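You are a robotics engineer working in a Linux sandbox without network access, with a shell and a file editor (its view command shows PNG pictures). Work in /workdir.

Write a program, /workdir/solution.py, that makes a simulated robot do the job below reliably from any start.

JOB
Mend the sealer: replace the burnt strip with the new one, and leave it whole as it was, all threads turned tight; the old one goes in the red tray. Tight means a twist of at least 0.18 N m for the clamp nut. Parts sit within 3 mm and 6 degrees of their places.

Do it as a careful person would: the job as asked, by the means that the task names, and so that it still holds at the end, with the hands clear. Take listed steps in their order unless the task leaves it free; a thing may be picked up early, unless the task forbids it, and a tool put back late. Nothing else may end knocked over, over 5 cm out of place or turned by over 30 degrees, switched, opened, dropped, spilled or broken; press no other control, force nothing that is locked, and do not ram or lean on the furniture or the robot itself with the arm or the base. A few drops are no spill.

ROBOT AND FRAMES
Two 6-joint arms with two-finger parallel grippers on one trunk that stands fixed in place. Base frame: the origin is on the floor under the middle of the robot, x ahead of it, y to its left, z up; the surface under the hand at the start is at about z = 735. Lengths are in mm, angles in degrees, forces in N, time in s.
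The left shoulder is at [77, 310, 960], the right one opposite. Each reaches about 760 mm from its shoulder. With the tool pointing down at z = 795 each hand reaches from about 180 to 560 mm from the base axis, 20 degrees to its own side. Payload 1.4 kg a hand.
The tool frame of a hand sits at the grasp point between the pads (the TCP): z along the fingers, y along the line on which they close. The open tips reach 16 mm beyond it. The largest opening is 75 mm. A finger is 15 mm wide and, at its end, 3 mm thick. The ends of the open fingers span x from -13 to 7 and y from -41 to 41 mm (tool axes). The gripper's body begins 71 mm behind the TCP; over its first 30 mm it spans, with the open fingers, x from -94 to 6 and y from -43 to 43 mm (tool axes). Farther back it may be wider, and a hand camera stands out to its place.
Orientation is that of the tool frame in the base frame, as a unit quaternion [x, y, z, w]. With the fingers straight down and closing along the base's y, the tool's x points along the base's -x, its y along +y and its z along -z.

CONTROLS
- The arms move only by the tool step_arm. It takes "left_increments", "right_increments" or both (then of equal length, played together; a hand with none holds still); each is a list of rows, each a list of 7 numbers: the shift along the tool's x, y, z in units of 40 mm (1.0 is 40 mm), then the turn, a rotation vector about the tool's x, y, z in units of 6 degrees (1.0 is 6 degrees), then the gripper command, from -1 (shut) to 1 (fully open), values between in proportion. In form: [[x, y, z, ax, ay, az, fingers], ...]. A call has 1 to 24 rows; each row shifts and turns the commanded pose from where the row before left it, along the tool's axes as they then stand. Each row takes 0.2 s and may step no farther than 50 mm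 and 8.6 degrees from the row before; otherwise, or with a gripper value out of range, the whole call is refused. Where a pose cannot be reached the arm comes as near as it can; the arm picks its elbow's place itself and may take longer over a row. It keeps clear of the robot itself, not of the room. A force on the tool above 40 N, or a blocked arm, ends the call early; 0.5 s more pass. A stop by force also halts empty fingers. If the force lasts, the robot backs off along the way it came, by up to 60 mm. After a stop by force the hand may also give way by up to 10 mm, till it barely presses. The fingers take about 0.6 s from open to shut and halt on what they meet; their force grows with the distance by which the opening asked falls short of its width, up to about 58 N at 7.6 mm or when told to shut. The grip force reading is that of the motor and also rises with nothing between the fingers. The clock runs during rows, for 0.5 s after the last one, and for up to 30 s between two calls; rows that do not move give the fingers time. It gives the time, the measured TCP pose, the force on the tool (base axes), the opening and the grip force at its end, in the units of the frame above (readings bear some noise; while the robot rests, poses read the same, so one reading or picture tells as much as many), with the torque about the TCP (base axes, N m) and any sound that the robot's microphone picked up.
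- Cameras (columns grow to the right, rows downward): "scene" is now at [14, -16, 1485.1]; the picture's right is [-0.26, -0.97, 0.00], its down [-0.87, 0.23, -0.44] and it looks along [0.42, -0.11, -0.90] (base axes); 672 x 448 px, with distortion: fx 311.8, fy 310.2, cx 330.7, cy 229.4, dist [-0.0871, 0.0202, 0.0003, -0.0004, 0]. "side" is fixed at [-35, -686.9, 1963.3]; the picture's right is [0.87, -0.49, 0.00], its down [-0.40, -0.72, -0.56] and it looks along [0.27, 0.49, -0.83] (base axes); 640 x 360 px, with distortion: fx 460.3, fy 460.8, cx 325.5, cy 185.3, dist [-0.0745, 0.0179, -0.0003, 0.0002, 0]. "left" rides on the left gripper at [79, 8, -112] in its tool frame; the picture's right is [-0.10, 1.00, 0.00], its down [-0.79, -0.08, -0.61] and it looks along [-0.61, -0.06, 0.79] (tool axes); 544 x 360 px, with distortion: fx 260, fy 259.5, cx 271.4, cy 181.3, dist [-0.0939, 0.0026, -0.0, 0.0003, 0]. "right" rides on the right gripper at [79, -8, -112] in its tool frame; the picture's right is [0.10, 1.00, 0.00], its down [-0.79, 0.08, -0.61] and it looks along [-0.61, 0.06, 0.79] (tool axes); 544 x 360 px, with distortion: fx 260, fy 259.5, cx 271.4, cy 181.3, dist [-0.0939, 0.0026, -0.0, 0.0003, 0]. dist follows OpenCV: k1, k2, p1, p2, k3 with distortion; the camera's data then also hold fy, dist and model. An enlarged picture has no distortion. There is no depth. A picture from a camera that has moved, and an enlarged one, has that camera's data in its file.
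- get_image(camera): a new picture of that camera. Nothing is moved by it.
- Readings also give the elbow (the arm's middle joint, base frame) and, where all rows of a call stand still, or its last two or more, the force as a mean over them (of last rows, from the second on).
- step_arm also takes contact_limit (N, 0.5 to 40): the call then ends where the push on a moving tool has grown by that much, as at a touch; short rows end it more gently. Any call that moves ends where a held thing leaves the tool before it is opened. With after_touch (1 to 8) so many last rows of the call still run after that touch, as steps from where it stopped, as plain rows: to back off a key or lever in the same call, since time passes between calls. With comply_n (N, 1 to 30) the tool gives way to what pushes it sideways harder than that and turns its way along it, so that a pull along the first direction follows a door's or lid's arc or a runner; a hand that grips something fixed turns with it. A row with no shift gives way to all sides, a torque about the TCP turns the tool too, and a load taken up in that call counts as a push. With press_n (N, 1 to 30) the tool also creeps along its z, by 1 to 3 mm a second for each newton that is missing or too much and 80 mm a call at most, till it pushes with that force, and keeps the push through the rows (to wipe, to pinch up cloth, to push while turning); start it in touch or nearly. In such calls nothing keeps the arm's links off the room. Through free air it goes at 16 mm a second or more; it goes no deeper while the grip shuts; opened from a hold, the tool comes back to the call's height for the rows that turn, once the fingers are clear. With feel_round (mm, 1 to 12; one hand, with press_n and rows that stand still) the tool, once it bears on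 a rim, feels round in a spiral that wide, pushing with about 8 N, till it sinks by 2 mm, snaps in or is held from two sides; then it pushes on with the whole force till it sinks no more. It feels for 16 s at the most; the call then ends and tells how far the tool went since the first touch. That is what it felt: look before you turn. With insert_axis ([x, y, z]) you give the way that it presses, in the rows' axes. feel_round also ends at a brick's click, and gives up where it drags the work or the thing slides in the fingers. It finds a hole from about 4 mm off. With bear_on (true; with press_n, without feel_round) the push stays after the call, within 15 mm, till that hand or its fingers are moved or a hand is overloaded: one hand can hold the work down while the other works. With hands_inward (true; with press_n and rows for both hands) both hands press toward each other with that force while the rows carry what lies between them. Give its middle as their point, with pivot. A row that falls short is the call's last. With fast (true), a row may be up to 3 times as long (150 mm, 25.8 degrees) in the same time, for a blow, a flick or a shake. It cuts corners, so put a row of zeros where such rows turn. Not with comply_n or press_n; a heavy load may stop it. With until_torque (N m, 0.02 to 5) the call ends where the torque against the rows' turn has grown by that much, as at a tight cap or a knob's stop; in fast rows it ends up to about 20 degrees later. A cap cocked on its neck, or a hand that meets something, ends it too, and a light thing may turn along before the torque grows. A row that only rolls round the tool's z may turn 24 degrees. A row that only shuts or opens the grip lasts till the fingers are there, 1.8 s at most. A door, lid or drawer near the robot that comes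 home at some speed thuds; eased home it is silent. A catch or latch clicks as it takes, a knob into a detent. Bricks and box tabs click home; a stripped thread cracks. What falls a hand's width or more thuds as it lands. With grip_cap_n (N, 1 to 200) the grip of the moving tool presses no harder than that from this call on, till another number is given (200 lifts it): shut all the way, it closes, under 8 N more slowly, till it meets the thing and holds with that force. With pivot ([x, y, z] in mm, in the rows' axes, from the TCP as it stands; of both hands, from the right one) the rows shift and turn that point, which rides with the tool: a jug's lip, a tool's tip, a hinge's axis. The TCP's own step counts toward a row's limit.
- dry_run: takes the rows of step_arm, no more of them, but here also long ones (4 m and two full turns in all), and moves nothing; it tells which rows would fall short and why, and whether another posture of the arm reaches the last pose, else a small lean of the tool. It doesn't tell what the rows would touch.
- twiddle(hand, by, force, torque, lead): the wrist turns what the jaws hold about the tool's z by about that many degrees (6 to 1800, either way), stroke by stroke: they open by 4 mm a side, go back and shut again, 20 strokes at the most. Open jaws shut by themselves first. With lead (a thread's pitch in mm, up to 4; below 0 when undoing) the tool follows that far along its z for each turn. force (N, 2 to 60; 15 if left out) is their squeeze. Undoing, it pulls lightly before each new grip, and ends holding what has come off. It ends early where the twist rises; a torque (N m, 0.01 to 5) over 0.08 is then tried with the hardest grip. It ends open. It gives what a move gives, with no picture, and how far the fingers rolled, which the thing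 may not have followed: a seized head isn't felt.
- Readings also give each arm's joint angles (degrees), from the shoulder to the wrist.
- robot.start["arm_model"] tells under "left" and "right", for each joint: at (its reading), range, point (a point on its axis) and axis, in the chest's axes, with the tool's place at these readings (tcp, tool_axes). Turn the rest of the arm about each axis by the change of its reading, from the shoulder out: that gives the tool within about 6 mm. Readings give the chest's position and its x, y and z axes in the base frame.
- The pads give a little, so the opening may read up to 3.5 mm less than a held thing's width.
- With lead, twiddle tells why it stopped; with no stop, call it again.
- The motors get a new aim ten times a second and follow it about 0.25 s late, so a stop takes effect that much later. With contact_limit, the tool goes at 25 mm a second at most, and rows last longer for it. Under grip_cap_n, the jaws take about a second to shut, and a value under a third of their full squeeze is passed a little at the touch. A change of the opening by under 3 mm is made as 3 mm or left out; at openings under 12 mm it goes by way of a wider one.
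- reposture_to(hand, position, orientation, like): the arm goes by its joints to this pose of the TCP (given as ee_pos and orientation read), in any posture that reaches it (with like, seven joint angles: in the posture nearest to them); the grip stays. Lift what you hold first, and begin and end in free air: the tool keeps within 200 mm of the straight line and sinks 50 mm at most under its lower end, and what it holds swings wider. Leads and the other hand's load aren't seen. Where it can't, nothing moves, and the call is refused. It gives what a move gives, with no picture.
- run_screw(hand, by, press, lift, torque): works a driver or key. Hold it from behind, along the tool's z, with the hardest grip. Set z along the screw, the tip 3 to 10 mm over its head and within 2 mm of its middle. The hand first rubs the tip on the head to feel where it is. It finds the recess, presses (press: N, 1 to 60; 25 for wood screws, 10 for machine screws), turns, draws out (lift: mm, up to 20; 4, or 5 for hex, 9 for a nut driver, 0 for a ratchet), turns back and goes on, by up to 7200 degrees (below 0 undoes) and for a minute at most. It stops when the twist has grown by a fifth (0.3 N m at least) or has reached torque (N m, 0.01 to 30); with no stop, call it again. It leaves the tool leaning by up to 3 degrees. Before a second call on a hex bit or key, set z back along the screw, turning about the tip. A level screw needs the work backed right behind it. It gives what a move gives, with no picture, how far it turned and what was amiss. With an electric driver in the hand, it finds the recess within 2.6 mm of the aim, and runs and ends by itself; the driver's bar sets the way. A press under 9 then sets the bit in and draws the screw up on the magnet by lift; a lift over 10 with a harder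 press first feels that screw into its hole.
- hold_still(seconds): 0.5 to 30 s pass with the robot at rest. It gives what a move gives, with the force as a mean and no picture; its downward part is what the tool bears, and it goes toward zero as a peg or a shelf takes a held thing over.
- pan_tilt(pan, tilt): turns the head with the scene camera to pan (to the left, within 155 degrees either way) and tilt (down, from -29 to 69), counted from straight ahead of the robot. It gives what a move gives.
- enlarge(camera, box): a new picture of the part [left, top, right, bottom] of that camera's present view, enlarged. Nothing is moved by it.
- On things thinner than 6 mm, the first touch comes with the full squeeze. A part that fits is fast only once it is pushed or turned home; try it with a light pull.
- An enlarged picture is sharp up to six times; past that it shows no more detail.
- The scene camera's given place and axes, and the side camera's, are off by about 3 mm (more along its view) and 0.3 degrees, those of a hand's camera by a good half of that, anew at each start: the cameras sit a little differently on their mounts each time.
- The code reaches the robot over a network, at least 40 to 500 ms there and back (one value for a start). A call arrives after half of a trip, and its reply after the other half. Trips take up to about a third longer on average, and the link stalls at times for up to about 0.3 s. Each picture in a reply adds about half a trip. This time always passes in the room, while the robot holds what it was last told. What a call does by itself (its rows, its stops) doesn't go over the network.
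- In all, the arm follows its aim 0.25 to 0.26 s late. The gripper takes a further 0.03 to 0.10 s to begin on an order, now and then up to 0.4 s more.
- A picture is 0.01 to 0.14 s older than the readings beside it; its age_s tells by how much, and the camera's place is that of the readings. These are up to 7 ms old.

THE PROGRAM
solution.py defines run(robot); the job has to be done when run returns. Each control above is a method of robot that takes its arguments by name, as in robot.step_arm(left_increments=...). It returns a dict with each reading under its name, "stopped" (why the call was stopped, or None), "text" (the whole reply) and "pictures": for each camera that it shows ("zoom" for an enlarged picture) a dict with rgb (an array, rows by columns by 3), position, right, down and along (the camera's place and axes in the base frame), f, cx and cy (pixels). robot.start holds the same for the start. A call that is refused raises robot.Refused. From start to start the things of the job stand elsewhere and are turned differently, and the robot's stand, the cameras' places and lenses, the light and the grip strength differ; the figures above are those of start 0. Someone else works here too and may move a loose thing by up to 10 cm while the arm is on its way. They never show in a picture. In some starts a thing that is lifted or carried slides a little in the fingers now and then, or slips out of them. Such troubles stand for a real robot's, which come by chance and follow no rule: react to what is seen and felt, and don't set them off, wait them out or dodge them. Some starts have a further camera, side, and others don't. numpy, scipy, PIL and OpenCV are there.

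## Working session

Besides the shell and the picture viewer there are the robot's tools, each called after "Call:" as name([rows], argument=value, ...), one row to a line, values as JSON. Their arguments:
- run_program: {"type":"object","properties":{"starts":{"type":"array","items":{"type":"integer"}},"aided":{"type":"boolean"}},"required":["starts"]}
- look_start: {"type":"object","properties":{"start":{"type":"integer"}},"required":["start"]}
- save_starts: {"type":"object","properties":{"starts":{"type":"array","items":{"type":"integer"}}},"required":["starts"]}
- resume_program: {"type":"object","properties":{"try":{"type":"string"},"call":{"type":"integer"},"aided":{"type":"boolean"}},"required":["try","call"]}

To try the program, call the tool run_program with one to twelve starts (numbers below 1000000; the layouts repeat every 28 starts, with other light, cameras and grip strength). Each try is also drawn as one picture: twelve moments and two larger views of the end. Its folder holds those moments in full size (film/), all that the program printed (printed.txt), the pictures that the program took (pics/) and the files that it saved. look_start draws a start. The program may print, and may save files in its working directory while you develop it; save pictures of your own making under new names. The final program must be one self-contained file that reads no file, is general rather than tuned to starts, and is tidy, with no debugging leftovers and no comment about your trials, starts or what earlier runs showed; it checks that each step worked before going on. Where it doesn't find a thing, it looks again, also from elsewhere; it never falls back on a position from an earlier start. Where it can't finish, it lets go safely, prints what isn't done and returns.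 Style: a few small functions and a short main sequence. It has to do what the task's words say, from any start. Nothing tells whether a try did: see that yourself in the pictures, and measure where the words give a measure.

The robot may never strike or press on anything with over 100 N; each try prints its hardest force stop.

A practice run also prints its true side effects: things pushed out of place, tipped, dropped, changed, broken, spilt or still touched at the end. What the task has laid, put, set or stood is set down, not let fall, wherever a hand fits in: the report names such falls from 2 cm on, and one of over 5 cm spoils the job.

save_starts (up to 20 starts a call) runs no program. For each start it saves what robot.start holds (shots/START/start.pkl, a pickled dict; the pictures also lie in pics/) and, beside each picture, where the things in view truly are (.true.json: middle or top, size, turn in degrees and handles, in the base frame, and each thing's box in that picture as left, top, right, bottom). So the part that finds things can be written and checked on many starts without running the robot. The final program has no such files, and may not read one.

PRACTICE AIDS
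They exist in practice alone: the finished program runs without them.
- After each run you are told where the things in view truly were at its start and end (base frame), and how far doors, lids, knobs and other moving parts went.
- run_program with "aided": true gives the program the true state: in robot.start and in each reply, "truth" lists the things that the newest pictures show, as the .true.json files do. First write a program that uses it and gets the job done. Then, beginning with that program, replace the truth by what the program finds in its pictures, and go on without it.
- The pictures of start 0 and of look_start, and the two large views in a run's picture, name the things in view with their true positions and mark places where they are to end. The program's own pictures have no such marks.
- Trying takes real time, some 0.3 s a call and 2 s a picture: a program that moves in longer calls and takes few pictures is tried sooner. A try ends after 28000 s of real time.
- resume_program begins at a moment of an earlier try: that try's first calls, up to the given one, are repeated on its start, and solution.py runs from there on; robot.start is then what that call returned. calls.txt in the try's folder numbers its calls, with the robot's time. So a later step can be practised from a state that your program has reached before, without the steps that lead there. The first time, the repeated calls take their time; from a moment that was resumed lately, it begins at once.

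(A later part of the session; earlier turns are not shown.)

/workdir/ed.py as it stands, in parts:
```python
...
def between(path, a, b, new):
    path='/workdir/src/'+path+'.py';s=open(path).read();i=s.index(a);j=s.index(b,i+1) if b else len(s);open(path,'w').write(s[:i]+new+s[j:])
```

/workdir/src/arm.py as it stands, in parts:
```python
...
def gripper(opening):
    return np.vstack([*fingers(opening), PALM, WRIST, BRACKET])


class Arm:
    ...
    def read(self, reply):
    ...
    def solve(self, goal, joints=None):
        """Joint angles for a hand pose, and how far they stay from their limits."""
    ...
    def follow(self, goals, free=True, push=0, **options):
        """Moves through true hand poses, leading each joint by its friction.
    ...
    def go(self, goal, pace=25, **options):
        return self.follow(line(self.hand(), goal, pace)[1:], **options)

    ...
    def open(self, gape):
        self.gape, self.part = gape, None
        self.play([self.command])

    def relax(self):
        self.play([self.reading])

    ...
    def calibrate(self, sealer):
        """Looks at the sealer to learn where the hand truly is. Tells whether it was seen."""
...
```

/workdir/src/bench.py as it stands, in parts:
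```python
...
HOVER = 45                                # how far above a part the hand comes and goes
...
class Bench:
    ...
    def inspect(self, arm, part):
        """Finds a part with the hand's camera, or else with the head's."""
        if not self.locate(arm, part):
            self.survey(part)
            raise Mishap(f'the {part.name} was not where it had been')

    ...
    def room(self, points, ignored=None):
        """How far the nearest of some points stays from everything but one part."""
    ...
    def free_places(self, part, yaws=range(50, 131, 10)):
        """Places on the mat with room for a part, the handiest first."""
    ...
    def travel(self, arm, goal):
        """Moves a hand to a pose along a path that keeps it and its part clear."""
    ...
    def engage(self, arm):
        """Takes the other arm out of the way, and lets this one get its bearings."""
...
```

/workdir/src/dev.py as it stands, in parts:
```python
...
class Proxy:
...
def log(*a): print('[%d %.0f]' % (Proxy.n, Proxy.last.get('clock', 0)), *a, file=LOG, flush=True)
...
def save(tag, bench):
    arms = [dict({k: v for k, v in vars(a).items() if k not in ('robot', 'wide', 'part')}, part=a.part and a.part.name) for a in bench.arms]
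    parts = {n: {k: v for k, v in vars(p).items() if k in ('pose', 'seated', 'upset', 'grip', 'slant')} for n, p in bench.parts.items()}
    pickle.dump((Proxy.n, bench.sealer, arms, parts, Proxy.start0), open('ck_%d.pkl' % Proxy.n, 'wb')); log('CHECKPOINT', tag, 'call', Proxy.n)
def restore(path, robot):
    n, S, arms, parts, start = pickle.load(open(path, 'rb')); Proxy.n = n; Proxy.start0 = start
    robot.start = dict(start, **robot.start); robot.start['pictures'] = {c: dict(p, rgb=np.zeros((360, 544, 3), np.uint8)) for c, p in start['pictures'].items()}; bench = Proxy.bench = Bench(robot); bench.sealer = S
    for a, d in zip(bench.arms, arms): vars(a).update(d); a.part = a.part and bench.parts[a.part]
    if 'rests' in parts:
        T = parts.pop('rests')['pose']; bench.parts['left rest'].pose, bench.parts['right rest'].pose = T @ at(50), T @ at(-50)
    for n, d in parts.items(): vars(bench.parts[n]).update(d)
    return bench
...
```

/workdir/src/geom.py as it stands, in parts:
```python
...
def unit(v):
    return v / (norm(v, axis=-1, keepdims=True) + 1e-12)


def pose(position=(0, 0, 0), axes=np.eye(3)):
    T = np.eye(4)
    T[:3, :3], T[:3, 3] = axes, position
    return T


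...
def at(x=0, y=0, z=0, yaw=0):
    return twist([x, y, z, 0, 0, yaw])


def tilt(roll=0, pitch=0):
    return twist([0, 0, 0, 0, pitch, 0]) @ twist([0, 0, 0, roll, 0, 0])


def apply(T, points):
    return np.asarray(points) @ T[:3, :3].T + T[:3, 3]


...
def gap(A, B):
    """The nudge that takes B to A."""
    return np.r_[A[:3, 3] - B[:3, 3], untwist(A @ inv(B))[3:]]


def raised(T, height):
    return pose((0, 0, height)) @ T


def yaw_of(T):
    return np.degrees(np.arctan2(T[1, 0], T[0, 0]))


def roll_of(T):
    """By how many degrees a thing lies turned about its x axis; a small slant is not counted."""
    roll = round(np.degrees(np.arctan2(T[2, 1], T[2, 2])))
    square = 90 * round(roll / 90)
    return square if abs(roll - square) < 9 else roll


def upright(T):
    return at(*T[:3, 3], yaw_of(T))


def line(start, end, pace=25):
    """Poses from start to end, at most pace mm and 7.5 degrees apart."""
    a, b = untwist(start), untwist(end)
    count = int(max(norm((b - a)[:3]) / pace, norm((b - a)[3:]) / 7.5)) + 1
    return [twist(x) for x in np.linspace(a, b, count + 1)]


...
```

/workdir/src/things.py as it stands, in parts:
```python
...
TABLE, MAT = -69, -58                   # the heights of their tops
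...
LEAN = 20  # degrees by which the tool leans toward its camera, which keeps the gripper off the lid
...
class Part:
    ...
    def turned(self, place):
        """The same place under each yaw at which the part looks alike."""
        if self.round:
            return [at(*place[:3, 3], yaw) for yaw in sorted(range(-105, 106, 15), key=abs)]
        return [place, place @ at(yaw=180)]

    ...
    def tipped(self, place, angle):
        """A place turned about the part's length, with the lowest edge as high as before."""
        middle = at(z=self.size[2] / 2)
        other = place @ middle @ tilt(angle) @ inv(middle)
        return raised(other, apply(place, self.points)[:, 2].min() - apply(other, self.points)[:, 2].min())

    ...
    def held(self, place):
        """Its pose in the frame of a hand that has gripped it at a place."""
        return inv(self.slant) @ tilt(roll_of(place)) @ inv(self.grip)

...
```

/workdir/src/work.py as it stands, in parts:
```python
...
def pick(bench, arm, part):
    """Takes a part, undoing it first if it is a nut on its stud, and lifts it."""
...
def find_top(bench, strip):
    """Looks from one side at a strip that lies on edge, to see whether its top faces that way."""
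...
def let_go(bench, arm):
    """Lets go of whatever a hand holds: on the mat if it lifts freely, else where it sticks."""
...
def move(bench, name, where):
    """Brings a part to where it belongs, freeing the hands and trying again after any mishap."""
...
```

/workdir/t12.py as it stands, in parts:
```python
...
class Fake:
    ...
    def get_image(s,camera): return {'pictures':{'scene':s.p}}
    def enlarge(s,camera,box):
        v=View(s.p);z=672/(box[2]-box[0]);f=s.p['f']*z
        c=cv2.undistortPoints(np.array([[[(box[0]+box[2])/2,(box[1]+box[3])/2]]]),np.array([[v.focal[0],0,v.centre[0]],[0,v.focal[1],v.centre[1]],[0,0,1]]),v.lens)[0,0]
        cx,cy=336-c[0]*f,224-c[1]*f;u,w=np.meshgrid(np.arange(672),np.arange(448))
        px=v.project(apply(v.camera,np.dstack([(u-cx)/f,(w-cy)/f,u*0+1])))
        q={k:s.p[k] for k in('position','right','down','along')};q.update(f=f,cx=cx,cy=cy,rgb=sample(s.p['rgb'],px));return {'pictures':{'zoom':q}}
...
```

```bash
cd /workdir && cat src/work.py
```

```text
# ---------------------------------------------------------------- the work

GRIP, FIRM = 30, 200   # N, for carrying and for turning nuts
TIGHT = .3             # N m; well over what is asked, since the wrist's friction is read with it
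THREAD = 6             # mm of stud that a nut runs down, at 1 mm a turn


def pick(bench, arm, part):
    """Takes a part, undoing it first if it is a nut on its stud, and lifts it."""
    bench.engage(arm)
    arm.gape = part.gape
    stations = [(HOVER, 0 if part.round else 25), (15, 0)]
    bench.travel(arm, part.hand(part.pose, *stations[0]))
    for station in stations:
        arm.settle(part.hand(part.pose, *station), 2)
        expected = part.pose
        if part.seated:
            bench.orient(arm)
        else:
            bench.inspect(arm, part)
        if norm(gap(part.pose, expected)) > 15 or bench.ease(arm, part, part.pose) < -5:
            raise Mishap(f'the {part.name} has been moved')
        if part.seated and part.threaded:
            unscrew(bench, arm, part)
            break
    else:
        arm.settle(part.hand(part.pose))
        grasp(arm, part)
    part.pose, part.seated = None, False
    if not lifts(arm, HOVER):
        raise Mishap(f'the {part.name} is stuck')
    arm.watch()


def grasp(arm, part):
    hold = part.held(part.pose)
    arm.squeeze(FIRM if part.threaded else GRIP)
    if abs(arm.opening - np.ptp(apply(hold, part.points)[:, 1])) > 4.2:
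        raise Mishap(f'the fingers missed the {part.name}')
    arm.part, arm.hold = part, hold


def release(arm):
    part = arm.part
    arm.relax()
    arm.open(part.gape)
    arm.go(raised(arm.hand(), 30), pace=12)
    arm.go(arm.hand() @ at(-15 * (not part.round), 0, HOVER - 30), pace=12)


def strokes(bench, arm, nut):
    """The hand's pose on a nut by its yaw and the nut's height, and the yaws that a stroke spans."""
    hand = lambda yaw, height: nut.hand(bench.sealer @ nut.seat @ at(yaw=yaw), height)
    yaws = [yaw for yaw in range(-105, 106, 5) if bench.ease(arm, nut, bench.sealer @ nut.seat @ at(yaw=yaw)) > 3]
    run = max(np.split(yaws, np.flatnonzero(np.diff(yaws) > 5) + 1), key=len)
    if len(run) < 7:
        raise Failed(f'there is no room to turn the {nut.name}')
    spare = max(0, run[-1] - run[0] - 180) / 2
    log('   strokes', arm.side, run[0], run[-1])
    return hand, run[0] + spare, run[-1] - spare


def regrip(bench, arm, nut, hand):
    """Lifts the open hand off a nut, turns it to a new pose, and takes hold there."""
    turn = line(*(raised(T, hand[2, 3] + 14 - T[2, 3]) for T in (arm.hand(), hand)))
    arm.follow(turn[:1] * 2 + turn[::-2][::-1], fast=True)
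    bench.orient(arm)
    arm.settle(hand, 1.5, 4)
    log('   nut', gap(hand, arm.hand())[:3], truly(nut, hand @ inv(nut.grip)))
    save('stroke', bench)
    grasp(arm, nut)


def unscrew(bench, arm, nut):
    """Turns a nut stroke by stroke until it comes along at a light pull."""
    hand, first, last = strokes(bench, arm, nut)
    for yaw in last, first:
        bench.travel(arm, hand(yaw, 35))
        bench.orient(arm)
    height = max(0, gap(nut.pose, bench.sealer @ nut.seat)[2])
    for _ in range(int(720 * THREAD / (last - first))):
        regrip(bench, arm, nut, hand(first, height))
        height = min(THREAD, height + (last - first) / 360)
        arm.follow(line(arm.hand(), hand(last, height))[1:], free=False)
        nut.pose = raised(bench.sealer @ nut.seat, height)
        if height > THREAD - 2:
            if lifts(arm, 12):
                return
            arm.go(hand(last, height), free=False)
        arm.open(nut.gape)
    raise Mishap(f'the {nut.name} does not come off')


def lifts(arm, height):
    """Pulls lightly upward, and tells whether the hand followed."""
    start = arm.hand()
    arm.go(raised(start, height), pace=6, free=False)
    log('   pull', gap(arm.hand(), start)[:3], arm.force, arm.opening)
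    return gap(arm.hand(), start)[2] > height / 2


def set_down(bench, arm, place):
    part = arm.part
    bench.travel(arm, raised(place, HOVER) @ inv(arm.hold))
    arm.calibrate(bench.sealer)
    arm.watch()
    arm.go(raised(place, 12) @ inv(arm.hold), pace=12)
    arm.go(raised(place, -4) @ inv(arm.hold), pace=4, free=False)
    part.pose = arm.hand() @ arm.hold
    log('   down', gap(part.pose, place), arm.force)
    release(arm)
    bench.inspect(arm, part)


def discard(bench, arm, place):
    """Lays the held part in the tray, wherever that is by now."""
    part, tray = arm.part, bench.parts['tray']
    inside = inv(upright(tray.pose)) @ place
    for _ in range(3):
        bench.travel(arm, raised(place @ at(-60), 60) @ inv(arm.hold))
        if not bench.locate(arm, tray):
            bench.survey(tray)
        aimed, place = place, upright(tray.pose) @ inside
        if norm(gap(place, aimed)) < 15:
            break
    set_down(bench, arm, place)
    if not bench.in_tray(part):
        raise Mishap(f'the {part.name} is not in the tray')


def find_top(bench, strip):
    """Looks from one side at a strip that lies on edge, to see whether its top faces that way."""
    post = lambda place, side: strip.hand(place, HOVER + 15, 25) @ at(0, 100 * side)
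    merit = lambda arm, *way: min(bench.room(apply(post(*way), gripper(arm.gape))), arm.solve(post(*way))[1])
    arm, place, side = max(itertools.product(bench.arms, strip.turned(strip.pose), (-1, 1)),
                           key=lambda choice: merit(*choice))
    bench.engage(arm)
    bench.travel(arm, post(place, side))
    arm.calibrate(bench.sealer)
    guess = strip.tipped(place, -90 * side - roll_of(place))
    view = arm.view(apply(guess, strip.points))
    seen = fit(view, guess, strip.shape, spread(4, 4, 4, 2, 2, 2), guess[:3, 3], marked=True)[0]
    strip.pose = strip.tipped(guess, 180) if seen is None else guess
    log('   top', arm.side, side, seen is not None)


def tipping_route(bench, strip):
    """An arm, start and goal that stand a strip on an edge, leaning past its balance toward upright."""
    strip.grip, strip.slant = strip.grips[0], tilt(pitch=LEAN)
    picks = bench.picks(strip, strip.pose)
    for spot, (arm, start) in itertools.product(bench.free_places(strip, range(0, 180, 30)), picks):
        angles = {90: [42], -90: [-42]}.get(roll_of(start), [117, -117])
        for place, angle in itertools.product(strip.turned(spot), angles):
            hand = strip.tipped(place, angle) @ inv(strip.held(start))
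            if (abs(yaw_of(place) - yaw_of(start)) < 150 and bench.room(apply(hand, gripper(20)), strip) > 12 and
                    min(arm.solve(raised(hand, z))[1] for z in (0, HOVER)) > 12 and bench.picks(strip, spot)):
                return arm, start, strip.tipped(place, angle)
    return None


def tip_over(bench, arm, place):
    """Stands the held strip on its edge, and lets it sink from the fingers onto its next face."""
    hand = place @ inv(arm.hold)
    log('   tip at', gap(hand, bench.sealer)[:3], round(yaw_of(hand)), hand[:3, 2])
    bench.travel(arm, raised(hand, HOVER))
    arm.calibrate(bench.sealer)
    arm.go(raised(hand, 12), pace=12)
    arm.go(raised(hand, -3), pace=4, free=False)
    log('   tipped', gap(arm.hand(), hand), arm.force)
    arm.relax()
    arm.open(arm.opening + 12)
    arm.go(pose(unit(hand[:3, 2] * [1, 1, 0]) * 28) @ arm.hand(), pace=5, free=False)
    arm.go(raised(arm.hand(), HOVER), pace=12)


def turn_up(bench, strip):
    """Turns a strip that is not upright by one face, or first lays it flat where a hand can do that."""
    route = None if roll_of(strip.pose) % 90 else tipping_route(bench, strip)
    if route and roll_of(strip.pose) % 180:
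        find_top(bench, strip)
        route = tipping_route(bench, strip)
    arm, strip.pose, place = route or bench.plan(strip, None)[:3]
    log('TURN', arm.side, gap(strip.pose, bench.sealer)[:2], round(yaw_of(strip.pose)), roll_of(strip.pose), bool(route), strip.grip[0, 3], untwist(strip.slant)[3:5])
    pick(bench, arm, strip)
    (tip_over if route else set_down)(bench, arm, place)


def lower(arm, place, height, **options):
    """Lowers the held part to a height over a place. Returns how high its holes then are."""
    arm.go(raised(place, height) @ inv(arm.hold), free=False, **options)
    return heights(arm, place)


def heights(arm, place):
    arm.watch()
    holes = arm.part.holes(inv(place) @ arm.hand() @ arm.hold)
    log('   holes', (holes - arm.part.holes(np.eye(4))).ravel(), arm.force)
    return holes[:, 2]


def insert(bench, arm, place):
    """Brings the held part's holes over its pins or studs and lowers it onto them."""
    part = arm.part
    top = (PIN_TOP if part.hole == PIN else STUD_TOP) - part.seat[2, 3]
    bench.travel(arm, raised(place, HOVER) @ inv(arm.hold))
    for _ in range(5):
        for k in range(5):
            bench.orient(arm)
            arm.watch()
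            if k > 1 and arm.miss(raised(place, top + 4) @ inv(arm.hold)) < .8:
                break
            arm.settle(raised(place, top + (4 if k else 12)) @ inv(arm.hold), .6, 4)
        log('ALIGNED', part.name, k, gap(arm.hand() @ arm.hold, place))
        save('aligned', bench)
        depth = lower(arm, place, top - 7, pace=2)
        for radius in 2, 3.5:
            if depth.max() > top - 2.5:
                wiggle(arm, raised(place, depth.mean()), radius)
                depth = heights(arm, place)
        if depth.max() < top - 2.5 and (part.threaded or lower(arm, place, -4, pace=3).max() < 3.5):
            log('INSERTED', part.name, _)
            return
        arm.go(raised(place, top + 12) @ inv(arm.hold), pace=5, free=False)
    raise Mishap(f'the {part.name} does not go on')


def wiggle(arm, place, radius):
    """Slides the held part in a growing spiral under a light push, swinging it if it is long."""
    s = np.linspace(0, 1, 45)[1:] ** .6
    swing = np.degrees(radius / arm.part.hole) * .6 if arm.part.hole else 0
    path = [at(radius * r * np.cos(20 * r), radius * r * np.sin(20 * r), 0, swing * r * np.sin(47 * r)) for r in s]
    log('   wiggle', radius)
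    arm.follow([place @ T @ inv(arm.hold) for T in path + [np.eye(4)]], free=False, push=6)


def tighten(bench, arm, nut):
    """Turns a nut that sits on the tip of its stud down, stroke by stroke, until it is tight."""
    hand, last, first = strokes(bench, arm, nut)
    yaw, turns = lambda: yaw_of(inv(bench.sealer) @ arm.hand()), 0
    while turns < 2 * THREAD:
        start, height = yaw(), max(0, THREAD - turns)
        stopped = arm.follow(line(hand(start, height), hand(last, height))[1:], free=False, push=3,
                             until_torque=TIGHT)
        turns += max(start - yaw(), 30) / 360
        log('   stroke', round(start - yaw()), round(turns, 1), bool(stopped), arm.moment, arm.force, arm.opening)
        if stopped:
            arm.go(hand(yaw() - 6, 0), free=False)
            log('   twist', arm.moment, arm.force)
            if arm.moment[2] > TIGHT:
                if turns < THREAD - 1.5:
                    raise Mishap(f'the {nut.name} jams on its thread')
                return
        arm.relax()
        arm.open(nut.gape)
        regrip(bench, arm, nut, hand(first, max(0, THREAD - turns)))
    raise Mishap(f'the {nut.name} does not get tight')


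def fasten(bench, arm, place):
    part = arm.part
    insert(bench, arm, place)
    part.pose = place
    if part.threaded:
        tighten(bench, arm, part)
    release(arm)
    bench.inspect(arm, part)
    if not part.seated:
        raise Mishap(f'the {part.name} is not in its place')


def let_go(bench, arm):
    """Lets go of whatever a hand holds: on the mat if it lifts freely, else where it sticks."""
    arm.relax()
    part = arm.part
    if part is None or arm.opening < EMPTY:
        arm.open(max(arm.opening, 42))
        arm.go(raised(arm.hand(), 30), pace=12)
        return
    over_seat = norm(gap(arm.hand() @ arm.hold, bench.sealer @ part.seat)[:3]) < 25
    if not lifts(arm, 16) and over_seat:
        part.pose = arm.hand() @ arm.hold
        release(arm)
        return
    bench.engage(arm)
    places = (place for spot in bench.free_places(part) for place in part.turned(spot)
              if bench.ease(arm, part, place) > 3 and abs(yaw_of(place) - yaw_of(arm.hand())) < 110)
    place = next(places, None)
    if place is None:
        raise Failed(f'there is no room for the {part.name}')
    part.pose = part.tipped(place, roll_of(part.slant @ arm.hold))
    bench.travel(arm, part.hand(part.pose, HOVER))
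    arm.go(part.hand(part.pose, -3), pace=5, free=False)
    release(arm)


def advance(bench, part, where):
    """Takes a part one stage toward the mat, the tray or its seat. Tells whether it has arrived."""
    if part.pose is None:
        bench.survey(part)
    if where == 'seat' and roll_of(part.pose):
        turn_up(bench, part)
        return False
    if where == 'tray' and bench.in_tray(part) and not bench.picks(part, part.pose):
        return True
    goal, finish = {'mat': (None, set_down), 'seat': (bench.sealer @ part.seat, fasten),
                    'tray': (raised(upright(bench.parts['tray'].pose), TRAY_FLOOR), discard)}[where]
    arm, part.pose, place, final = bench.plan(part, goal)
    log('MOVE', part.name, where, arm.side, gap(part.pose, bench.sealer)[:2], round(yaw_of(part.pose)), roll_of(part.pose), gap(place, bench.sealer)[:2], round(yaw_of(place)), final, part.grip[0, 3], untwist(part.slant)[3:5])
    pick(bench, arm, part)
    save('picked', bench)
    (finish if final else set_down)(bench, arm, place)
    return final


def move(bench, name, where):
    """Brings a part to where it belongs, freeing the hands and trying again after any mishap."""
    part, busy = bench.parts[name], []
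    for _ in range(15):
        try:
            while busy:
                let_go(bench, busy[0])
                bench.rest(busy.pop(0))
            if advance(bench, part, where):
                save('moved ' + name, bench)
                return
        except Mishap as mishap:
            log('MISHAP', mishap)
            part.seated, part.upset = False, True
            busy = [arm for arm in bench.arms if arm.part or not arm.resting()]
    raise Failed(f'the {name} could not be brought to its place')


def take_stock(bench):
    """Finds the sealer, the new strip on its rests, and the tray."""
    strip = bench.parts['new strip']
    bench.survey(strip)
    bench.parts['left rest'].pose, bench.parts['right rest'].pose = strip.pose @ at(50), strip.pose @ at(-50)
    strip.pose = raised(strip.pose, 8)
    bench.survey(bench.parts['tray'])


def leave(bench):
    """Frees both hands and takes them clear of the work."""
    for arm in bench.arms:
        try:
            if arm.gape == 0:
                let_go(bench, arm)
            bench.rest(arm)
        except (Mishap, Failed, bench.robot.Refused) as trouble:
            print(f'The {arm.side} hand is not back at rest: {trouble}.')


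STEPS = [('right nut', 'mat'), ('left nut', 'mat'), ('left collar', 'mat'), ('right collar', 'mat'),
         ('cover', 'mat'), ('burnt strip', 'tray'), ('new strip', 'seat'), ('cover', 'seat'),
         ('right collar', 'seat'), ('left collar', 'seat'), ('left nut', 'seat'), ('right nut', 'seat')]


def run(robot):
    bench, steps = Bench(robot), list(STEPS)
    Proxy.bench = bench  # dev
    try:
        take_stock(bench)
        while steps:
            move(bench, *steps[0])
            steps.pop(0)
    except (Mishap, Failed, robot.Refused) as trouble:
        log('FAILED', trouble)
        print(f'Stopped: {trouble}. Not done:', ', '.join(f'{name} to {where}' for name, where in steps))
    finally:
        leave(bench)
    log('END', len(steps))
```

```bash
cd /workdir && cat build.py final.py main_full.txt drops.txt mkdrops.sh dlog.sh tmp/m.txt ed.py; ls runs | tail -20
```

```text
import sys
src=''.join(open(f'/workdir/src/{f}.py').read() for f in('geom','dev','vision','things','arm','bench','work'))
main=sys.stdin.read()
open('/workdir/solution.py','w').write(src+'\n'+main);compile(src+'\n'+main,'s','exec');print('built',(src+main).count('\n'))
import re,sys,ast
src=''.join(open(f'/workdir/src/{f}.py').read()+'\n' for f in('head','geom','vision','things','arm','bench','work'))
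dev=re.compile(r'^\s*(else: )?(log|log_view|log_dots|log_try|log_fit|save)\(|# dev$')
out='\n'.join(l for l in src.split('\n') if not dev.search(l))
out=re.sub(r'\n{4,}','\n\n\n',out).strip()+'\n'
tree=ast.parse(out)
names={n.id for n in ast.walk(tree) if isinstance(n,ast.Name) and isinstance(n.ctx,ast.Load)}|{n.attr for n in ast.walk(tree) if isinstance(n,ast.Attribute) and isinstance(n.ctx,ast.Load)}
for n in ast.walk(tree):
    if isinstance(n,(ast.FunctionDef,ast.ClassDef)) and n.name not in names and n.name not in('run','__init__'): print('unused def',n.name)
    if isinstance(n,ast.FunctionDef):
        loads={m.id for m in ast.walk(n) if isinstance(m,ast.Name) and isinstance(m.ctx,ast.Load)}
        for m in ast.walk(n):
            if isinstance(m,ast.Name) and isinstance(m.ctx,ast.Store) and m.id not in loads and m.id!='_': print('unused var',n.name,m.id)
            if isinstance(m,ast.arg) and m.arg not in loads and m.arg!='self': print('unused arg',n.name,m.arg)
for n in tree.body:
    if isinstance(n,ast.Assign):
        for m in ast.walk(n):
            if isinstance(m,ast.Name) and isinstance(m.ctx,ast.Store) and m.id not in names: print('unused const',m.id)
print("dev left:",[l for l in out.split("\n") if re.search(r"(?<!np\.)\b(log|truly|save|Proxy|pickle|truth)\b",l)])
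open(sys.argv[1] if len(sys.argv)>1 else '/workdir/solution.py','w').write(out);print('lines',out.count('\n'),'longest',max(map(len,out.split('\n'))))
real_run = run
def run(robot):
    try: real_run(Proxy(robot))
    except Exception:
        import traceback; log('CRASH', traceback.format_exc()); print('CRASH')
def run(robot):
    robot=Proxy(robot);bench=restore('/workdir/runs/RUN/ck_CALL.pkl',robot);arm=[a for a in bench.arms if a.part][0];part=arm.part
    rng=np.random.default_rng(SEED);S=bench.sealer;where=WHERE;g=globals();todo=list(PLAN);start=arm.hand();real_route=tipping_route
    def tipto(arm,angles):
        for spot in bench.free_places(part,range(0,180,30)):
            for place,angle in itertools.product(part.turned(spot),angles):
                hand=part.tipped(place,angle)@inv(arm.hold)
                if abs(yaw_of(place)-yaw_of(arm.hand()))<150 and bench.room(apply(hand,gripper(20)),part)>12 and min(arm.solve(raised(hand,z))[1] for z in (0,HOVER))>12:
                    tip_over(bench,arm,part.tipped(place,angle));return True
    def drop(bench,arm,place):
        f,roll=todo.pop(0);part.upset=True
        if f=='tip':
            log('DROPPED tip',tipto(arm,[66,-66]))
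            if roll:
                for k in range(4):
                    try:
                        if part.pose is None: bench.survey(part)
                        part.slant=tilt(pitch=LEAN);arm,part.pose=bench.picks(part,part.pose)[0];pick(bench,arm,part) if roll_of(part.pose) else (bench.travel(arm,part.hand(part.pose,HOVER,25)),bench.inspect(arm,part),find_top(bench,part),[][0]);break
                    except (Mishap,IndexError) as e: log('h',e)
                log('DROPPED flip',tipto(arm,[np.sign(roll_of(arm.hold))*138]))
            return
        goal=raised(place,HOVER+(15 if where=='tray' else 0))@inv(arm.hold)
        a=start if arm.solve(start)[1]>5 else goal
        way=[raised(T,max(0,max(a[2,3],goal[2,3])-T[2,3])) for T in line(a,goal,25)];k=int(f*(len(way)-1))
        while min(arm.solve(T@tilt(roll))[1] for T in way[max(0,k-2):k+2])<6 and abs(roll)>1: roll*=.8
        way=[T@tilt(roll) for T in way]
        bench.travel(arm,way[max(0,k-2)]);arm.part=None
        orig=robot.step_arm
        def step(**kw):
            rows=kw[arm.side+'_increments']
            for r in rows[-2:]: r[6]=-.1
            return orig(**kw)
        robot.step_arm=step;arm.follow(way[max(0,k-2):k+2]);del robot.step_arm
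        arm.gape=34;log('DROPPED',f,roll);let_go(bench,arm)
    g['fasten']=g['discard']=drop
    try:
        drop(bench,arm,S@part.seat if where=='seat' else raised(upright(bench.parts['tray'].pose),4))
        while todo: move(bench,part.name,where)
    except Exception:
        import traceback; log('CRASH', traceback.format_exc()[-400:])
sed "s/RUN/$1/;s/CALL/$2/;s/SEED/1/;s/WHERE/'$3'/;s/PLAN/$4/" drops.txt | python3 build.py
grep -vE "settle|look|sealer_shape|squeeze|pull|CHECKPOINT|search|STOP.*held thing|  down|FIT" runs/${1:-$(ls runs | tail -1)}/log.txt | sed 's/  */ /g' | sed "s,\[.clock.*can: ,," | cut -c1-150
def run(robot):
    robot=Proxy(robot);bench=restore('/workdir/runs/029_start781/ck_350.pkl',robot);arm=bench.arms[1];part=arm.part;S=bench.sealer
    ims=[]
    def snap(tag):
        p=robot.enlarge(camera='right',box=[150,90,400,256])['pictures']['zoom'];ims.append(p['rgb'][...,::-1].copy())
        t=[t for t in Proxy.truth if t['name']=='new strip'];log(tag,t and (np.array(t[0]['centre'])-S[:3,3].round(),t[0]['tilt']),gap(arm.hand(),S)[:3],arm.hand()[:3,2],arm.force,arm.opening)
    spot=S@at(50,-280,MAT,90)
    for angle in 66,-66:
        place=part.tipped(spot,angle);hand=place@inv(arm.hold)
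        if arm.solve(hand)[1]>5: break
    bench.travel(arm, raised(hand, HOVER));snap('over')
    log(arm.calibrate(S))
    arm.go(raised(hand, 12), pace=12);snap('12')
    arm.go(raised(hand, -3), pace=4, free=False);snap('down')
    arm.relax();snap('relax')
    arm.open(arm.opening + 12);snap('open')
    arm.go(pose(unit(hand[:3, 2] * [1, 1, 0]) * 28) @ arm.hand(), pace=5, free=False);snap('back')
    cv2.imwrite('seq.png',np.vstack([np.hstack(ims[:3]),np.hstack(ims[3:])]))
def sub(path, old, new, n=1):
    path='/workdir/src/'+path+'.py';s=open(path).read(); assert s.count(old)==n,(path,old,s.count(old)); open(path,'w').write(s.replace(old,new))
def between(path, a, b, new):
    path='/workdir/src/'+path+'.py';s=open(path).read();i=s.index(a);j=s.index(b,i+1) if b else len(s);open(path,'w').write(s[:i]+new+s[j:])
023_start700
023_start746
023_start781
023_start809
023_start850
023_start893
023_start937
024_start781
025_start102
026_start781
027_start850
028_start850
029_start102
029_start58
029_start781
029_start850
030_start781
031_start781
032_start781
033_start781
```

```bash
cd /workdir && cat runs/033_start781/log.txt | cut -c1-220 | tail -60; ls runs/033_start781
```

```text
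[352 591] over (array([  47., -282.,    3.]), 68) [  47.94 -310.6    -7.65] [-0.91 -0.02  0.41] [-1.8  1.5  2.4] 13.1
[353 591]    FIT sealer_shape BAD 6 6 1.0
[353 591]    FIT sealer_shape BAD 5 5 1.0
[353 591] False
[355 594] 12 (array([  49., -281.,  -28.]), 68) [  48.61 -310.52  -39.23] [-0.92 -0.02  0.4 ] [-0.7 -1.7  3.4] 13.1
[357 596] down (array([  49., -281.,  -43.]), 68) [  49.07 -310.29  -53.39] [-0.92 -0.02  0.4 ] [-1.2  0.   2.9] 13.1
[359 597] relax (array([  49., -281.,  -43.]), 68) [  49.19 -310.12  -53.29] [-0.92 -0.02  0.4 ] [-0.6 -0.6  2.2] 13.1
[361 598] open (array([  60., -280.,  -49.]), 0) [  51.24 -310.43  -48.85] [-0.92 -0.02  0.38] [-0.9 -0.5  1.9] 25.2
[363 600] back (array([  60., -280.,  -49.]), 0) [  25.55 -310.7   -46.68] [-0.93 -0.03  0.37] [ 1.8  0.6 -0.9] 25.2
calls.txt
film
film.png
fits.pkl
log.txt
pics
printed.txt
seq.png
solution.py
```

```bash
cd /workdir && cat > tmp/e.py <<'EOF'
exec(open('/workdir/ed.py').read())
between('work','def find_top','def turn_up','''def find_top(bench, strip):
    """Looks broadside at a strip that lies on edge, which shows the way that its top faces."""
    posts = [upright(strip.pose) @ at(yaw=yaw) @ at(-10, 0, z) for yaw in (70, 110, -70, -110) for z in (60, 90)]
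    merit = lambda arm, post: min(bench.room(apply(post, gripper(arm.gape))), arm.solve(post)[1])
    arm, post = max(itertools.product(bench.arms, posts), key=lambda choice: merit(*choice))
    log('   top', arm.side, round(yaw_of(post)), round(merit(arm, post)))
    if merit(arm, post) > 10:
        bench.engage(arm)
        bench.travel(arm, post)
        bench.inspect(arm, strip)


def tipping_route(bench, strip):
    """An arm, start and goal that stand a strip on an edge, leaning past its balance toward upright."""
    # An overturned strip is held shallowly, so that its edge meets the mat before the lower finger.
    strip.grip, strip.slant = at(-30, 0, 5 if roll_of(strip.pose) % 180 else 3.5), tilt(pitch=LEAN)
    picks = bench.picks(strip, strip.pose)
    for spot, (arm, start) in itertools.product(bench.free_places(strip, range(0, 180, 30)), picks):
        angles = {90: [42], -90: [-42]}.get(roll_of(start), [116, -116])
        for place, angle in itertools.product(strip.turned(spot), angles):
            hand = strip.tipped(place, angle) @ inv(strip.held(start))
            if (abs(yaw_of(place) - yaw_of(start)) < 150 and bench.room(apply(hand, gripper(20)), strip) > 12 and
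                    min(arm.solve(raised(hand, z))[1] for z in (0, HOVER)) > 12 and bench.picks(strip, spot)):
                return arm, start, strip.tipped(place, angle)
    return None


def tip_over(bench, arm, place):
    """Stands the held strip on its edge, and lets it sink from the fingers onto its next face."""
    strip, hand = arm.part, place @ inv(arm.hold)
    log('   tip at', gap(hand, bench.sealer)[:3], round(yaw_of(hand)), hand[:3, 2])
    bench.travel(arm, raised(hand, HOVER))
    arm.calibrate(bench.sealer)
    arm.go(raised(hand, 12), pace=12)
    arm.go(raised(hand, -10), pace=4, free=False)
    log('   tipped', gap(arm.hand(), hand), arm.force)
    arm.relax()
    arm.open(arm.opening + 12)
    arm.go(pose(unit(hand[:3, 2] * [1, 1, 0]) * 28) @ arm.hand(), pace=5, free=False)
    arm.go(raised(arm.hand(), HOVER), pace=12)
    strip.pose = strip.tipped(place, 90 * round(roll_of(place) / 90) - roll_of(place))


''')
EOF
python3 tmp/e.py
cat > drops.txt <<'EOF'
def run(robot):
    robot=Proxy(robot);bench=restore('/workdir/runs/RUN/ck_CALL.pkl',robot);arm=[a for a in bench.arms if a.part][0];part=arm.part
    rng=np.random.default_rng(SEED);S=bench.sealer;where=WHERE;g=globals();todo=list(PLAN);start=arm.hand();real_route=tipping_route
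    def tipto(arm,angles):
        for spot in bench.free_places(part,range(0,180,30)):
            for place,angle in itertools.product(part.turned(spot),angles):
                hand=part.tipped(place,angle)@inv(arm.hold)
                if abs(yaw_of(place)-yaw_of(arm.hand()))<150 and bench.room(apply(hand,gripper(20)),part)>12 and min(arm.solve(raised(hand,z))[1] for z in (0,HOVER))>12 and bench.picks(part,spot):
                    tip_over(bench,arm,part.tipped(place,angle));return True
    def repick(z):
        for k in range(4):
            try:
                part.slant=tilt(pitch=LEAN);part.grip=at(-30,0,z);arm,part.pose=bench.picks(part,part.pose)[0];pick(bench,arm,part);return arm
            except Mishap as e: log('h',e)
    def drop(bench,arm,place):
        f,roll=todo.pop(0);part.upset=True
        if f=='tip':
            let_go(bench,arm);arm=repick(6.5)
            log('DROPPED tip',tipto(arm,[64,-64]))
            if roll:
                find_top(bench,part);arm=repick(5)
                log('DROPPED flip',tipto(arm,[np.sign(roll_of(arm.hold))*138]))
            part.pose=None
            return
        goal=raised(place,HOVER+(15 if where=='tray' else 0))@inv(arm.hold)
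        a=start if arm.solve(start)[1]>5 else goal
        way=[raised(T,max(0,max(a[2,3],goal[2,3])-T[2,3])) for T in line(a,goal,25)];k=int(f*(len(way)-1))
        while min(arm.solve(T@tilt(roll))[1] for T in way[max(0,k-2):k+2])<6 and abs(roll)>1: roll*=.8
        way=[T@tilt(roll) for T in way]
        bench.travel(arm,way[max(0,k-2)]);arm.part=None
        orig=robot.step_arm
        def step(**kw):
            rows=kw[arm.side+'_increments']
            for r in rows[-2:]: r[6]=-.1
            return orig(**kw)
        robot.step_arm=step;arm.follow(way[max(0,k-2):k+2]);del robot.step_arm
        arm.gape=34;log('DROPPED',f,roll);let_go(bench,arm)
    g['fasten']=g['discard']=drop
    try:
        drop(bench,arm,S@part.seat if where=='seat' else raised(upright(bench.parts['tray'].pose),4))
        while todo: move(bench,part.name,where)
    except Exception:
        import traceback; log('CRASH', traceback.format_exc()[-400:])
EOF
bash mkdrops.sh 029_start781 350 seat "[('tip',1),(.5,0)]"
```

```text
built 1448
```

Call:
resume_program(try="029_start781", call=350, aided=true)

```text
start 781: the program ran to its end; ended at 710 s after 69 calls; force stops 0; side effects: none; picture: runs/034_start781/film.png
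truly, at the start (base frame, mm): new strip middle [360.0, -320.0, 759.0], turned -90.0 degrees; strip cover middle [495.0, -50.0, 811.0], turned -90.0 degrees; clamp collar middle [495.0, 70.0, 813.0], turned -90.0 degrees; clamp collar middle [495.0, -170.0, 813.0], turned -90.0 degrees; clamp nut middle [495.0, 70.0, 826.0], turned -90.0 degrees; clamp nut middle [495.0, -170.0, 826.0], turned -90.0 degrees; red tray top [465.0, 280.0, 750.0], turned -90.0 degrees; scrap tray middle [465.0, 280.0, 759.0], turned -90.0 degrees; green work board middle [445.0, -50.0, 744.0], turned -90.0 degrees; bag sealer middle [512.0, -50.0, 810.0], turned -90.0 degrees
truly, at the end (base frame, mm): new strip middle [414.0, -214.0, 751.0], turned -91.0 degrees; strip cover middle [375.0, 9.0, 753.0], turned -90.0 degrees; clamp collar middle [435.0, 152.0, 751.0], turned -1.0 degrees; clamp collar middle [436.0, -247.0, 751.0], turned 180.0 degrees; clamp nut middle [494.0, 151.0, 753.0], turned -1.0 degrees; clamp nut middle [496.0, -251.0, 753.0], turned -15.0 degrees; burnt strip middle [465.0, 280.0, 755.0], turned 0.0 degrees; red tray top [465.0, 280.0, 750.0], turned -90.0 degrees; bag sealer middle [512.0, -50.0, 810.0], turned -90.0 degrees; green work board middle [445.0, -50.0, 744.0], turned -90.0 degrees; sealer leaflet middle [720.0, -50.0, 868.0], turned -90.0 degrees; scrap tray middle [465.0, 280.0, 759.0], turned -90.0 degrees
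```

```bash
cd /workdir && bash dlog.sh 034_start781
```

```text
[361 602] found new strip [ 51.2 -281.49 -58.09] 90 0 1 False ERR [ 0.71 0.52 -0.09] yaw -0.2 TRUE [ 51. -282. -58.] yaw -90.0 tilt 0
[365 610] found new strip [ 50.06 -280.82 -58.12] 90 0 2 False ERR [ 0.1 1.1 -0.15] yaw -0.3 TRUE [ 51. -282. -58.] yaw -90.0 tilt 0
[370 620] hold [ 0.55 0.18 -1.39 0.05 -21.97 0.35] ERR [1.6 0.76 0.73] yaw -0.3 TRUE [ 49. -282. -19.] yaw -90.0 tilt 1
[370 620] tip at [ 46.79 -330.08 -48.04] 70 [-0.83 0.38 0.41]
[374 628] tipped [ 2.85 -0.69 -6.04 -0.06 -0.7 -0.24] [-1.3 0.1 2.8]
[378 633] DROPPED tip True
[378 633] top right -20 40
[381 637] found new strip [ 65.98 -301.01 -57.47] 89 0 0 False ERR [-0.49 -0.89 0.53] yaw -0.2 TRUE [ 67. -300. -58.] yaw -91.0 tilt 0
[384 646] found new strip [ 64.78 -298.23 -55.95] 89 0 1 False ERR [-1.67 1.83 2.05] yaw -0.1 TRUE [ 67. -300. -58.] yaw -91.0 tilt 0
[387 652] found new strip [ 64.59 -296.72 -56.13] 89 0 1 False ERR [-1.86 3.28 1.87] yaw 0.0 TRUE [ 67. -300. -58.] yaw -91.0 tilt 0
[391 662] hold [ 0.13 0.31 1.81 0.17 -20.7 -0.39] ERR [-1.43 4.03 0.9 ] yaw 0.5 TRUE [ 64. -300. -19.] yaw -92.0 tilt 1
[391 662] tip at [ 49.76 -310.85 -54.65] 90 [-0. 0.35 0.94]
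[395 668] tipped [-1.92 0.92 -0.38 -0.05 0.54 0.21] [1.6 0. 5.6]
[399 673] DROPPED flip True
[403 678] surveyed new strip [ 47.49 -284.09 -58. 0. 0. 90. ] ERR [-2. -2. 0.] yaw 0.0 TRUE [ 50. -282. -58.] yaw -90.0 tilt 0
[403 678] MOVE new strip seat right [ 47.49 -284.09] 90 0 [0. 0.] 90 True -30.0 [0. 0.]
[407 684] found new strip [ 47.23 -281.76 -55.94] 90 0 0 False ERR [-2.27 0.32 2.06] yaw 0.4 TRUE [ 50. -282. -58.] yaw -90.0 tilt 0
[410 691] found new strip [ 46.99 -280.89 -56.18] 90 0 0 False ERR [-2.42 1.18 1.82] yaw 0.3 TRUE [ 50. -282. -58.] yaw -90.0 tilt 0
[414 701] hold [0.91 0.39 1.64 0.31 0.4 0.04] ERR [-2.3 1.82 0.74] yaw 0.2 TRUE [ 48. -282. -20.] yaw -90.0 tilt 1
[414 701] PATHS [np.float64(6.5), 0]
[416 707] SOUND ['heard: thud']
[416 707] DROPPED 0.5 0
```

```bash
cd /workdir && cat > tmp/m.txt <<'EOF'
def run(robot):
    robot=Proxy(robot);bench=restore('/workdir/runs/029_start781/ck_350.pkl',robot);arm=bench.arms[1];part=arm.part;S=bench.sealer
    ims=[]
    def snap(tag):
        p=robot.enlarge(camera='right',box=[150,90,400,256])['pictures']['zoom'];ims.append(p['rgb'][...,::-1].copy())
        t=[t for t in Proxy.truth if t['name']=='new strip'];log(tag,t and (np.array(t[0]['centre'])-S[:3,3].round(),t[0]['tilt']),gap(arm.hand(),S)[:3],arm.hand()[:3,2],arm.force,arm.opening)
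    let_go(bench,arm);part.upset=True
    part.slant=tilt(pitch=LEAN);part.grip=at(-30,0,6.5);arm,part.pose=bench.picks(part,part.pose)[0];pick(bench,arm,part);save('p',bench)
    spot=S@at(50,-280,MAT,90)
    for angle in 64,-64:
        place=part.tipped(spot,angle);hand=place@inv(arm.hold)
        if arm.solve(hand)[1]>5: break
    bench.travel(arm, raised(hand, HOVER));snap('over')
    arm.go(raised(hand, 12), pace=12)
    arm.go(raised(hand, -2), pace=4, free=False);snap('-2')
    arm.go(raised(hand, -6), pace=4, free=False);snap('-6')
    arm.go(raised(hand, -10), pace=4, free=False);snap('-10')
    arm.relax();snap('relax')
    arm.open(arm.opening + 4);snap('open4')
    arm.open(arm.opening + 4);snap('open8')
    arm.open(arm.opening + 4);snap('open12')
    arm.go(pose(unit(hand[:3, 2] * [1, 1, 0]) * 28) @ arm.hand(), pace=5, free=False);snap('back')
    cv2.imwrite('seq.png',cv2.resize(np.vstack([np.hstack(ims[k:k+3]) for k in (0,3,6)]),None,fx=.8,fy=.8,interpolation=cv2.INTER_AREA))
EOF
python3 build.py < tmp/m.txt
```

```text
built 1428
```

Call:
resume_program(try="029_start781", call=350, aided=true)

```text
start 781: the program ran to its end; ended at 637 s after 41 calls; force stops 0; side effects: none; picture: runs/035_start781/film.png
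truly, at the start (base frame, mm): new strip middle [360.0, -320.0, 759.0], turned -90.0 degrees; strip cover middle [495.0, -50.0, 811.0], turned -90.0 degrees; clamp collar middle [495.0, 70.0, 813.0], turned -90.0 degrees; clamp collar middle [495.0, -170.0, 813.0], turned -90.0 degrees; clamp nut middle [495.0, 70.0, 826.0], turned -90.0 degrees; clamp nut middle [495.0, -170.0, 826.0], turned -90.0 degrees; red tray top [465.0, 280.0, 750.0], turned -90.0 degrees; scrap tray middle [465.0, 280.0, 759.0], turned -90.0 degrees; green work board middle [445.0, -50.0, 744.0], turned -90.0 degrees; bag sealer middle [512.0, -50.0, 810.0], turned -90.0 degrees
truly, at the end (base frame, mm): new strip middle [561.0, -330.0, 751.0], turned -91.0 degrees; strip cover middle [375.0, 9.0, 753.0], turned -90.0 degrees; clamp collar middle [435.0, 152.0, 751.0], turned -1.0 degrees; clamp collar middle [434.0, -242.0, 751.0], turned 178.0 degrees; clamp nut middle [494.0, 151.0, 753.0], turned -1.0 degrees; clamp nut middle [496.0, -251.0, 753.0], turned -15.0 degrees; burnt strip middle [465.0, 280.0, 755.0], turned 0.0 degrees; red tray top [465.0, 280.0, 750.0], turned -90.0 degrees; bag sealer middle [512.0, -50.0, 810.0], turned -90.0 degrees; green work board middle [445.0, -50.0, 744.0], turned -90.0 degrees; sealer leaflet middle [720.0, -50.0, 868.0], turned -90.0 degrees; scrap tray middle [465.0, 280.0, 759.0], turned -90.0 degrees
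```

```bash
cd /workdir && grep -vE "settle|look|FIT|squeeze|pull" runs/035_start781/log.txt | sed 's/  */ /g' | cut -c1-200
```

```text
[361 602] found new strip [ 51.24 -280.76 -58.32] 90 0 1 False ERR [ 0.74 1.25 -0.32] yaw -0.3 TRUE [ 51. -282. -58.] yaw -90.0 tilt 0
[365 609] found new strip [ 49.9 -280.29 -58.52] 90 0 2 False ERR [-0.05 1.64 -0.56] yaw -0.4 TRUE [ 51. -282. -58.] yaw -90.0 tilt 0
[372 621] hold [ 1.11 0.23 -0.87 0.2 -21.72 -0.01] ERR [1.27 0.63 0.01] yaw 0.4 TRUE [ 49. -281. -20.] yaw -91.0 tilt 1
[372 621] CHECKPOINT p call 372
[374 624] over (array([ 49., -280., 0.]), 65) [ 44.34 -309.91 -9.14] [-0.83 0.37 0.42] [0.1 2.1 3. ] 12.9
[377 627] -2 (array([ 53., -280., -41.]), 66) [ 47.6 -310.35 -49.91] [-0.83 0.37 0.41] [-1.3 -0.1 2.4] 12.9
[379 628] -6 (array([ 52., -280., -44.]), 66) [ 47.13 -310.68 -53.34] [-0.83 0.37 0.41] [-2.2 -0.8 3.4] 12.9
[381 629] -10 (array([ 55., -280., -45.]), 67) [ 49.77 -310.67 -54.33] [-0.84 0.37 0.4 ] [-1.1 1. 3. ] 12.9
[383 630] relax (array([ 55., -280., -45.]), 67) [ 49.69 -310.53 -53.7 ] [-0.84 0.37 0.39] [ 0.2 -0.5 0.2] 12.9
[385 632] open4 (array([ 64., -281., -49.]), 0) [ 51.21 -309.99 -50.67] [-0.85 0.37 0.38] [ 0.4 -0.1 0.9] 17.0
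[387 634] open8 (array([ 64., -281., -49.]), 0) [ 51.33 -309.94 -50.57] [-0.85 0.37 0.38] [-0.3 -0.1 -1. ] 21.1
[389 635] open12 (array([ 64., -281., -49.]), 0) [ 51.47 -310.59 -50.25] [-0.85 0.37 0.38] [-1.1 -0.1 -1.2] 25.0
[391 637] back (array([ 64., -281., -49.]), 0) [ 27.6 -300.03 -47.13] [-0.85 0.37 0.37] [ 0.9 -1.5 -1.7] 25.0
```

View /workdir/runs/035_start781/seq.png

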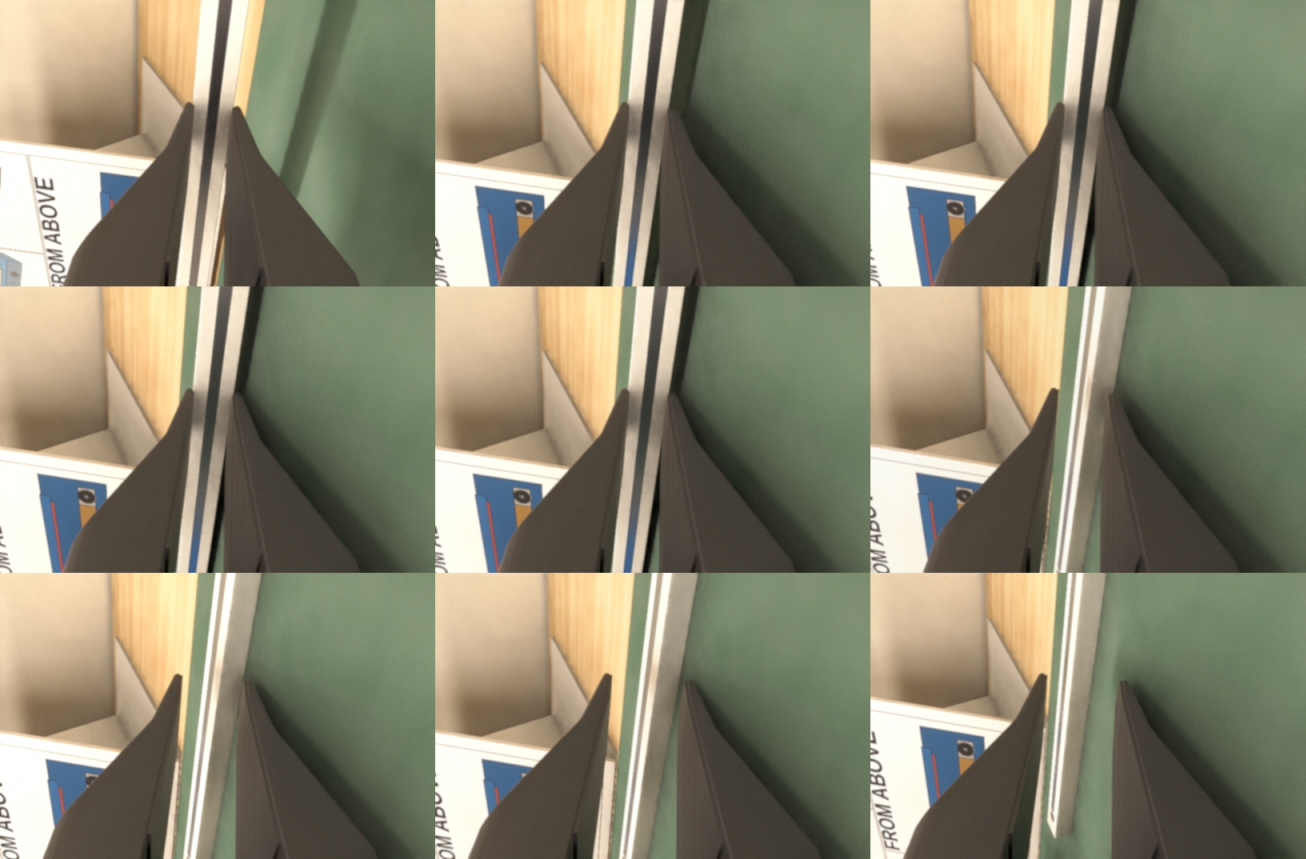

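```bash
cd /workdir && cat > tmp/m.txt <<'EOF'
def run(robot):
    robot=Proxy(robot);bench=restore('/workdir/runs/035_start781/ck_372.pkl',robot);arm=bench.arms[1];part=arm.part;S=bench.sealer
    def snap(tag):
        p=robot.get_image(camera='right')
        t=[t for t in Proxy.truth if t['name']=='new strip'];log(tag,t and (np.array(t[0]['centre'])-S[:3,3].round(),t[0]['tilt']),gap(arm.hand(),S)[:3],arm.hand()[:3,2],arm.force,arm.opening)
    spot=S@at(50,-280,MAT,90)
    for angle in 66,-66:
        place=part.tipped(spot,angle);hand=place@inv(arm.hold)
        if arm.solve(hand)[1]>5: break
    bench.travel(arm, raised(hand, HOVER))
    arm.go(raised(hand, 12), pace=12)
    arm.go(raised(hand, -14), pace=4, free=False);snap('-14')
    arm.open(arm.opening + 4);snap('open4')
    arm.open(arm.opening + 4);snap('open8')
    arm.go(pose(unit(hand[:3, 2] * [1, 1, 0]) * 28) @ raised(arm.hand(),-6), pace=5, free=False);snap('back')
EOF
python3 build.py < tmp/m.txt
```

```text
built 1420
```

Call:
resume_program(try="035_start781", call=372, aided=true)

```text
start 781: the program ran to its end; ended at 633 s after 10 calls; force stops 0; side effects: sealer collar1 is still touched; sealer board is still touched; picture: runs/036_start781/film.png
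truly, at the start (base frame, mm): new strip middle [360.0, -320.0, 759.0], turned -90.0 degrees; strip cover middle [495.0, -50.0, 811.0], turned -90.0 degrees; clamp collar middle [495.0, 70.0, 813.0], turned -90.0 degrees; clamp collar middle [495.0, -170.0, 813.0], turned -90.0 degrees; clamp nut middle [495.0, 70.0, 826.0], turned -90.0 degrees; clamp nut middle [495.0, -170.0, 826.0], turned -90.0 degrees; red tray top [465.0, 280.0, 750.0], turned -90.0 degrees; scrap tray middle [465.0, 280.0, 759.0], turned -90.0 degrees; green work board middle [445.0, -50.0, 744.0], turned -90.0 degrees; bag sealer middle [512.0, -50.0, 810.0], turned -90.0 degrees
truly, at the end (base frame, mm): new strip middle [562.0, -329.0, 751.0], turned -90.0 degrees; strip cover middle [375.0, 9.0, 753.0], turned -90.0 degrees; clamp collar middle [435.0, 152.0, 751.0], turned -1.0 degrees; clamp collar middle [434.0, -242.0, 751.0], turned 178.0 degrees; clamp nut middle [494.0, 151.0, 753.0], turned -1.0 degrees; clamp nut middle [496.0, -251.0, 753.0], turned -15.0 degrees; burnt strip middle [465.0, 280.0, 755.0], turned 0.0 degrees; red tray top [465.0, 280.0, 750.0], turned -90.0 degrees; bag sealer middle [512.0, -50.0, 810.0], turned -90.0 degrees; green work board middle [445.0, -50.0, 744.0], turned -90.0 degrees; sealer leaflet middle [720.0, -50.0, 868.0], turned -90.0 degrees; scrap tray middle [465.0, 280.0, 759.0], turned -90.0 degrees
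```

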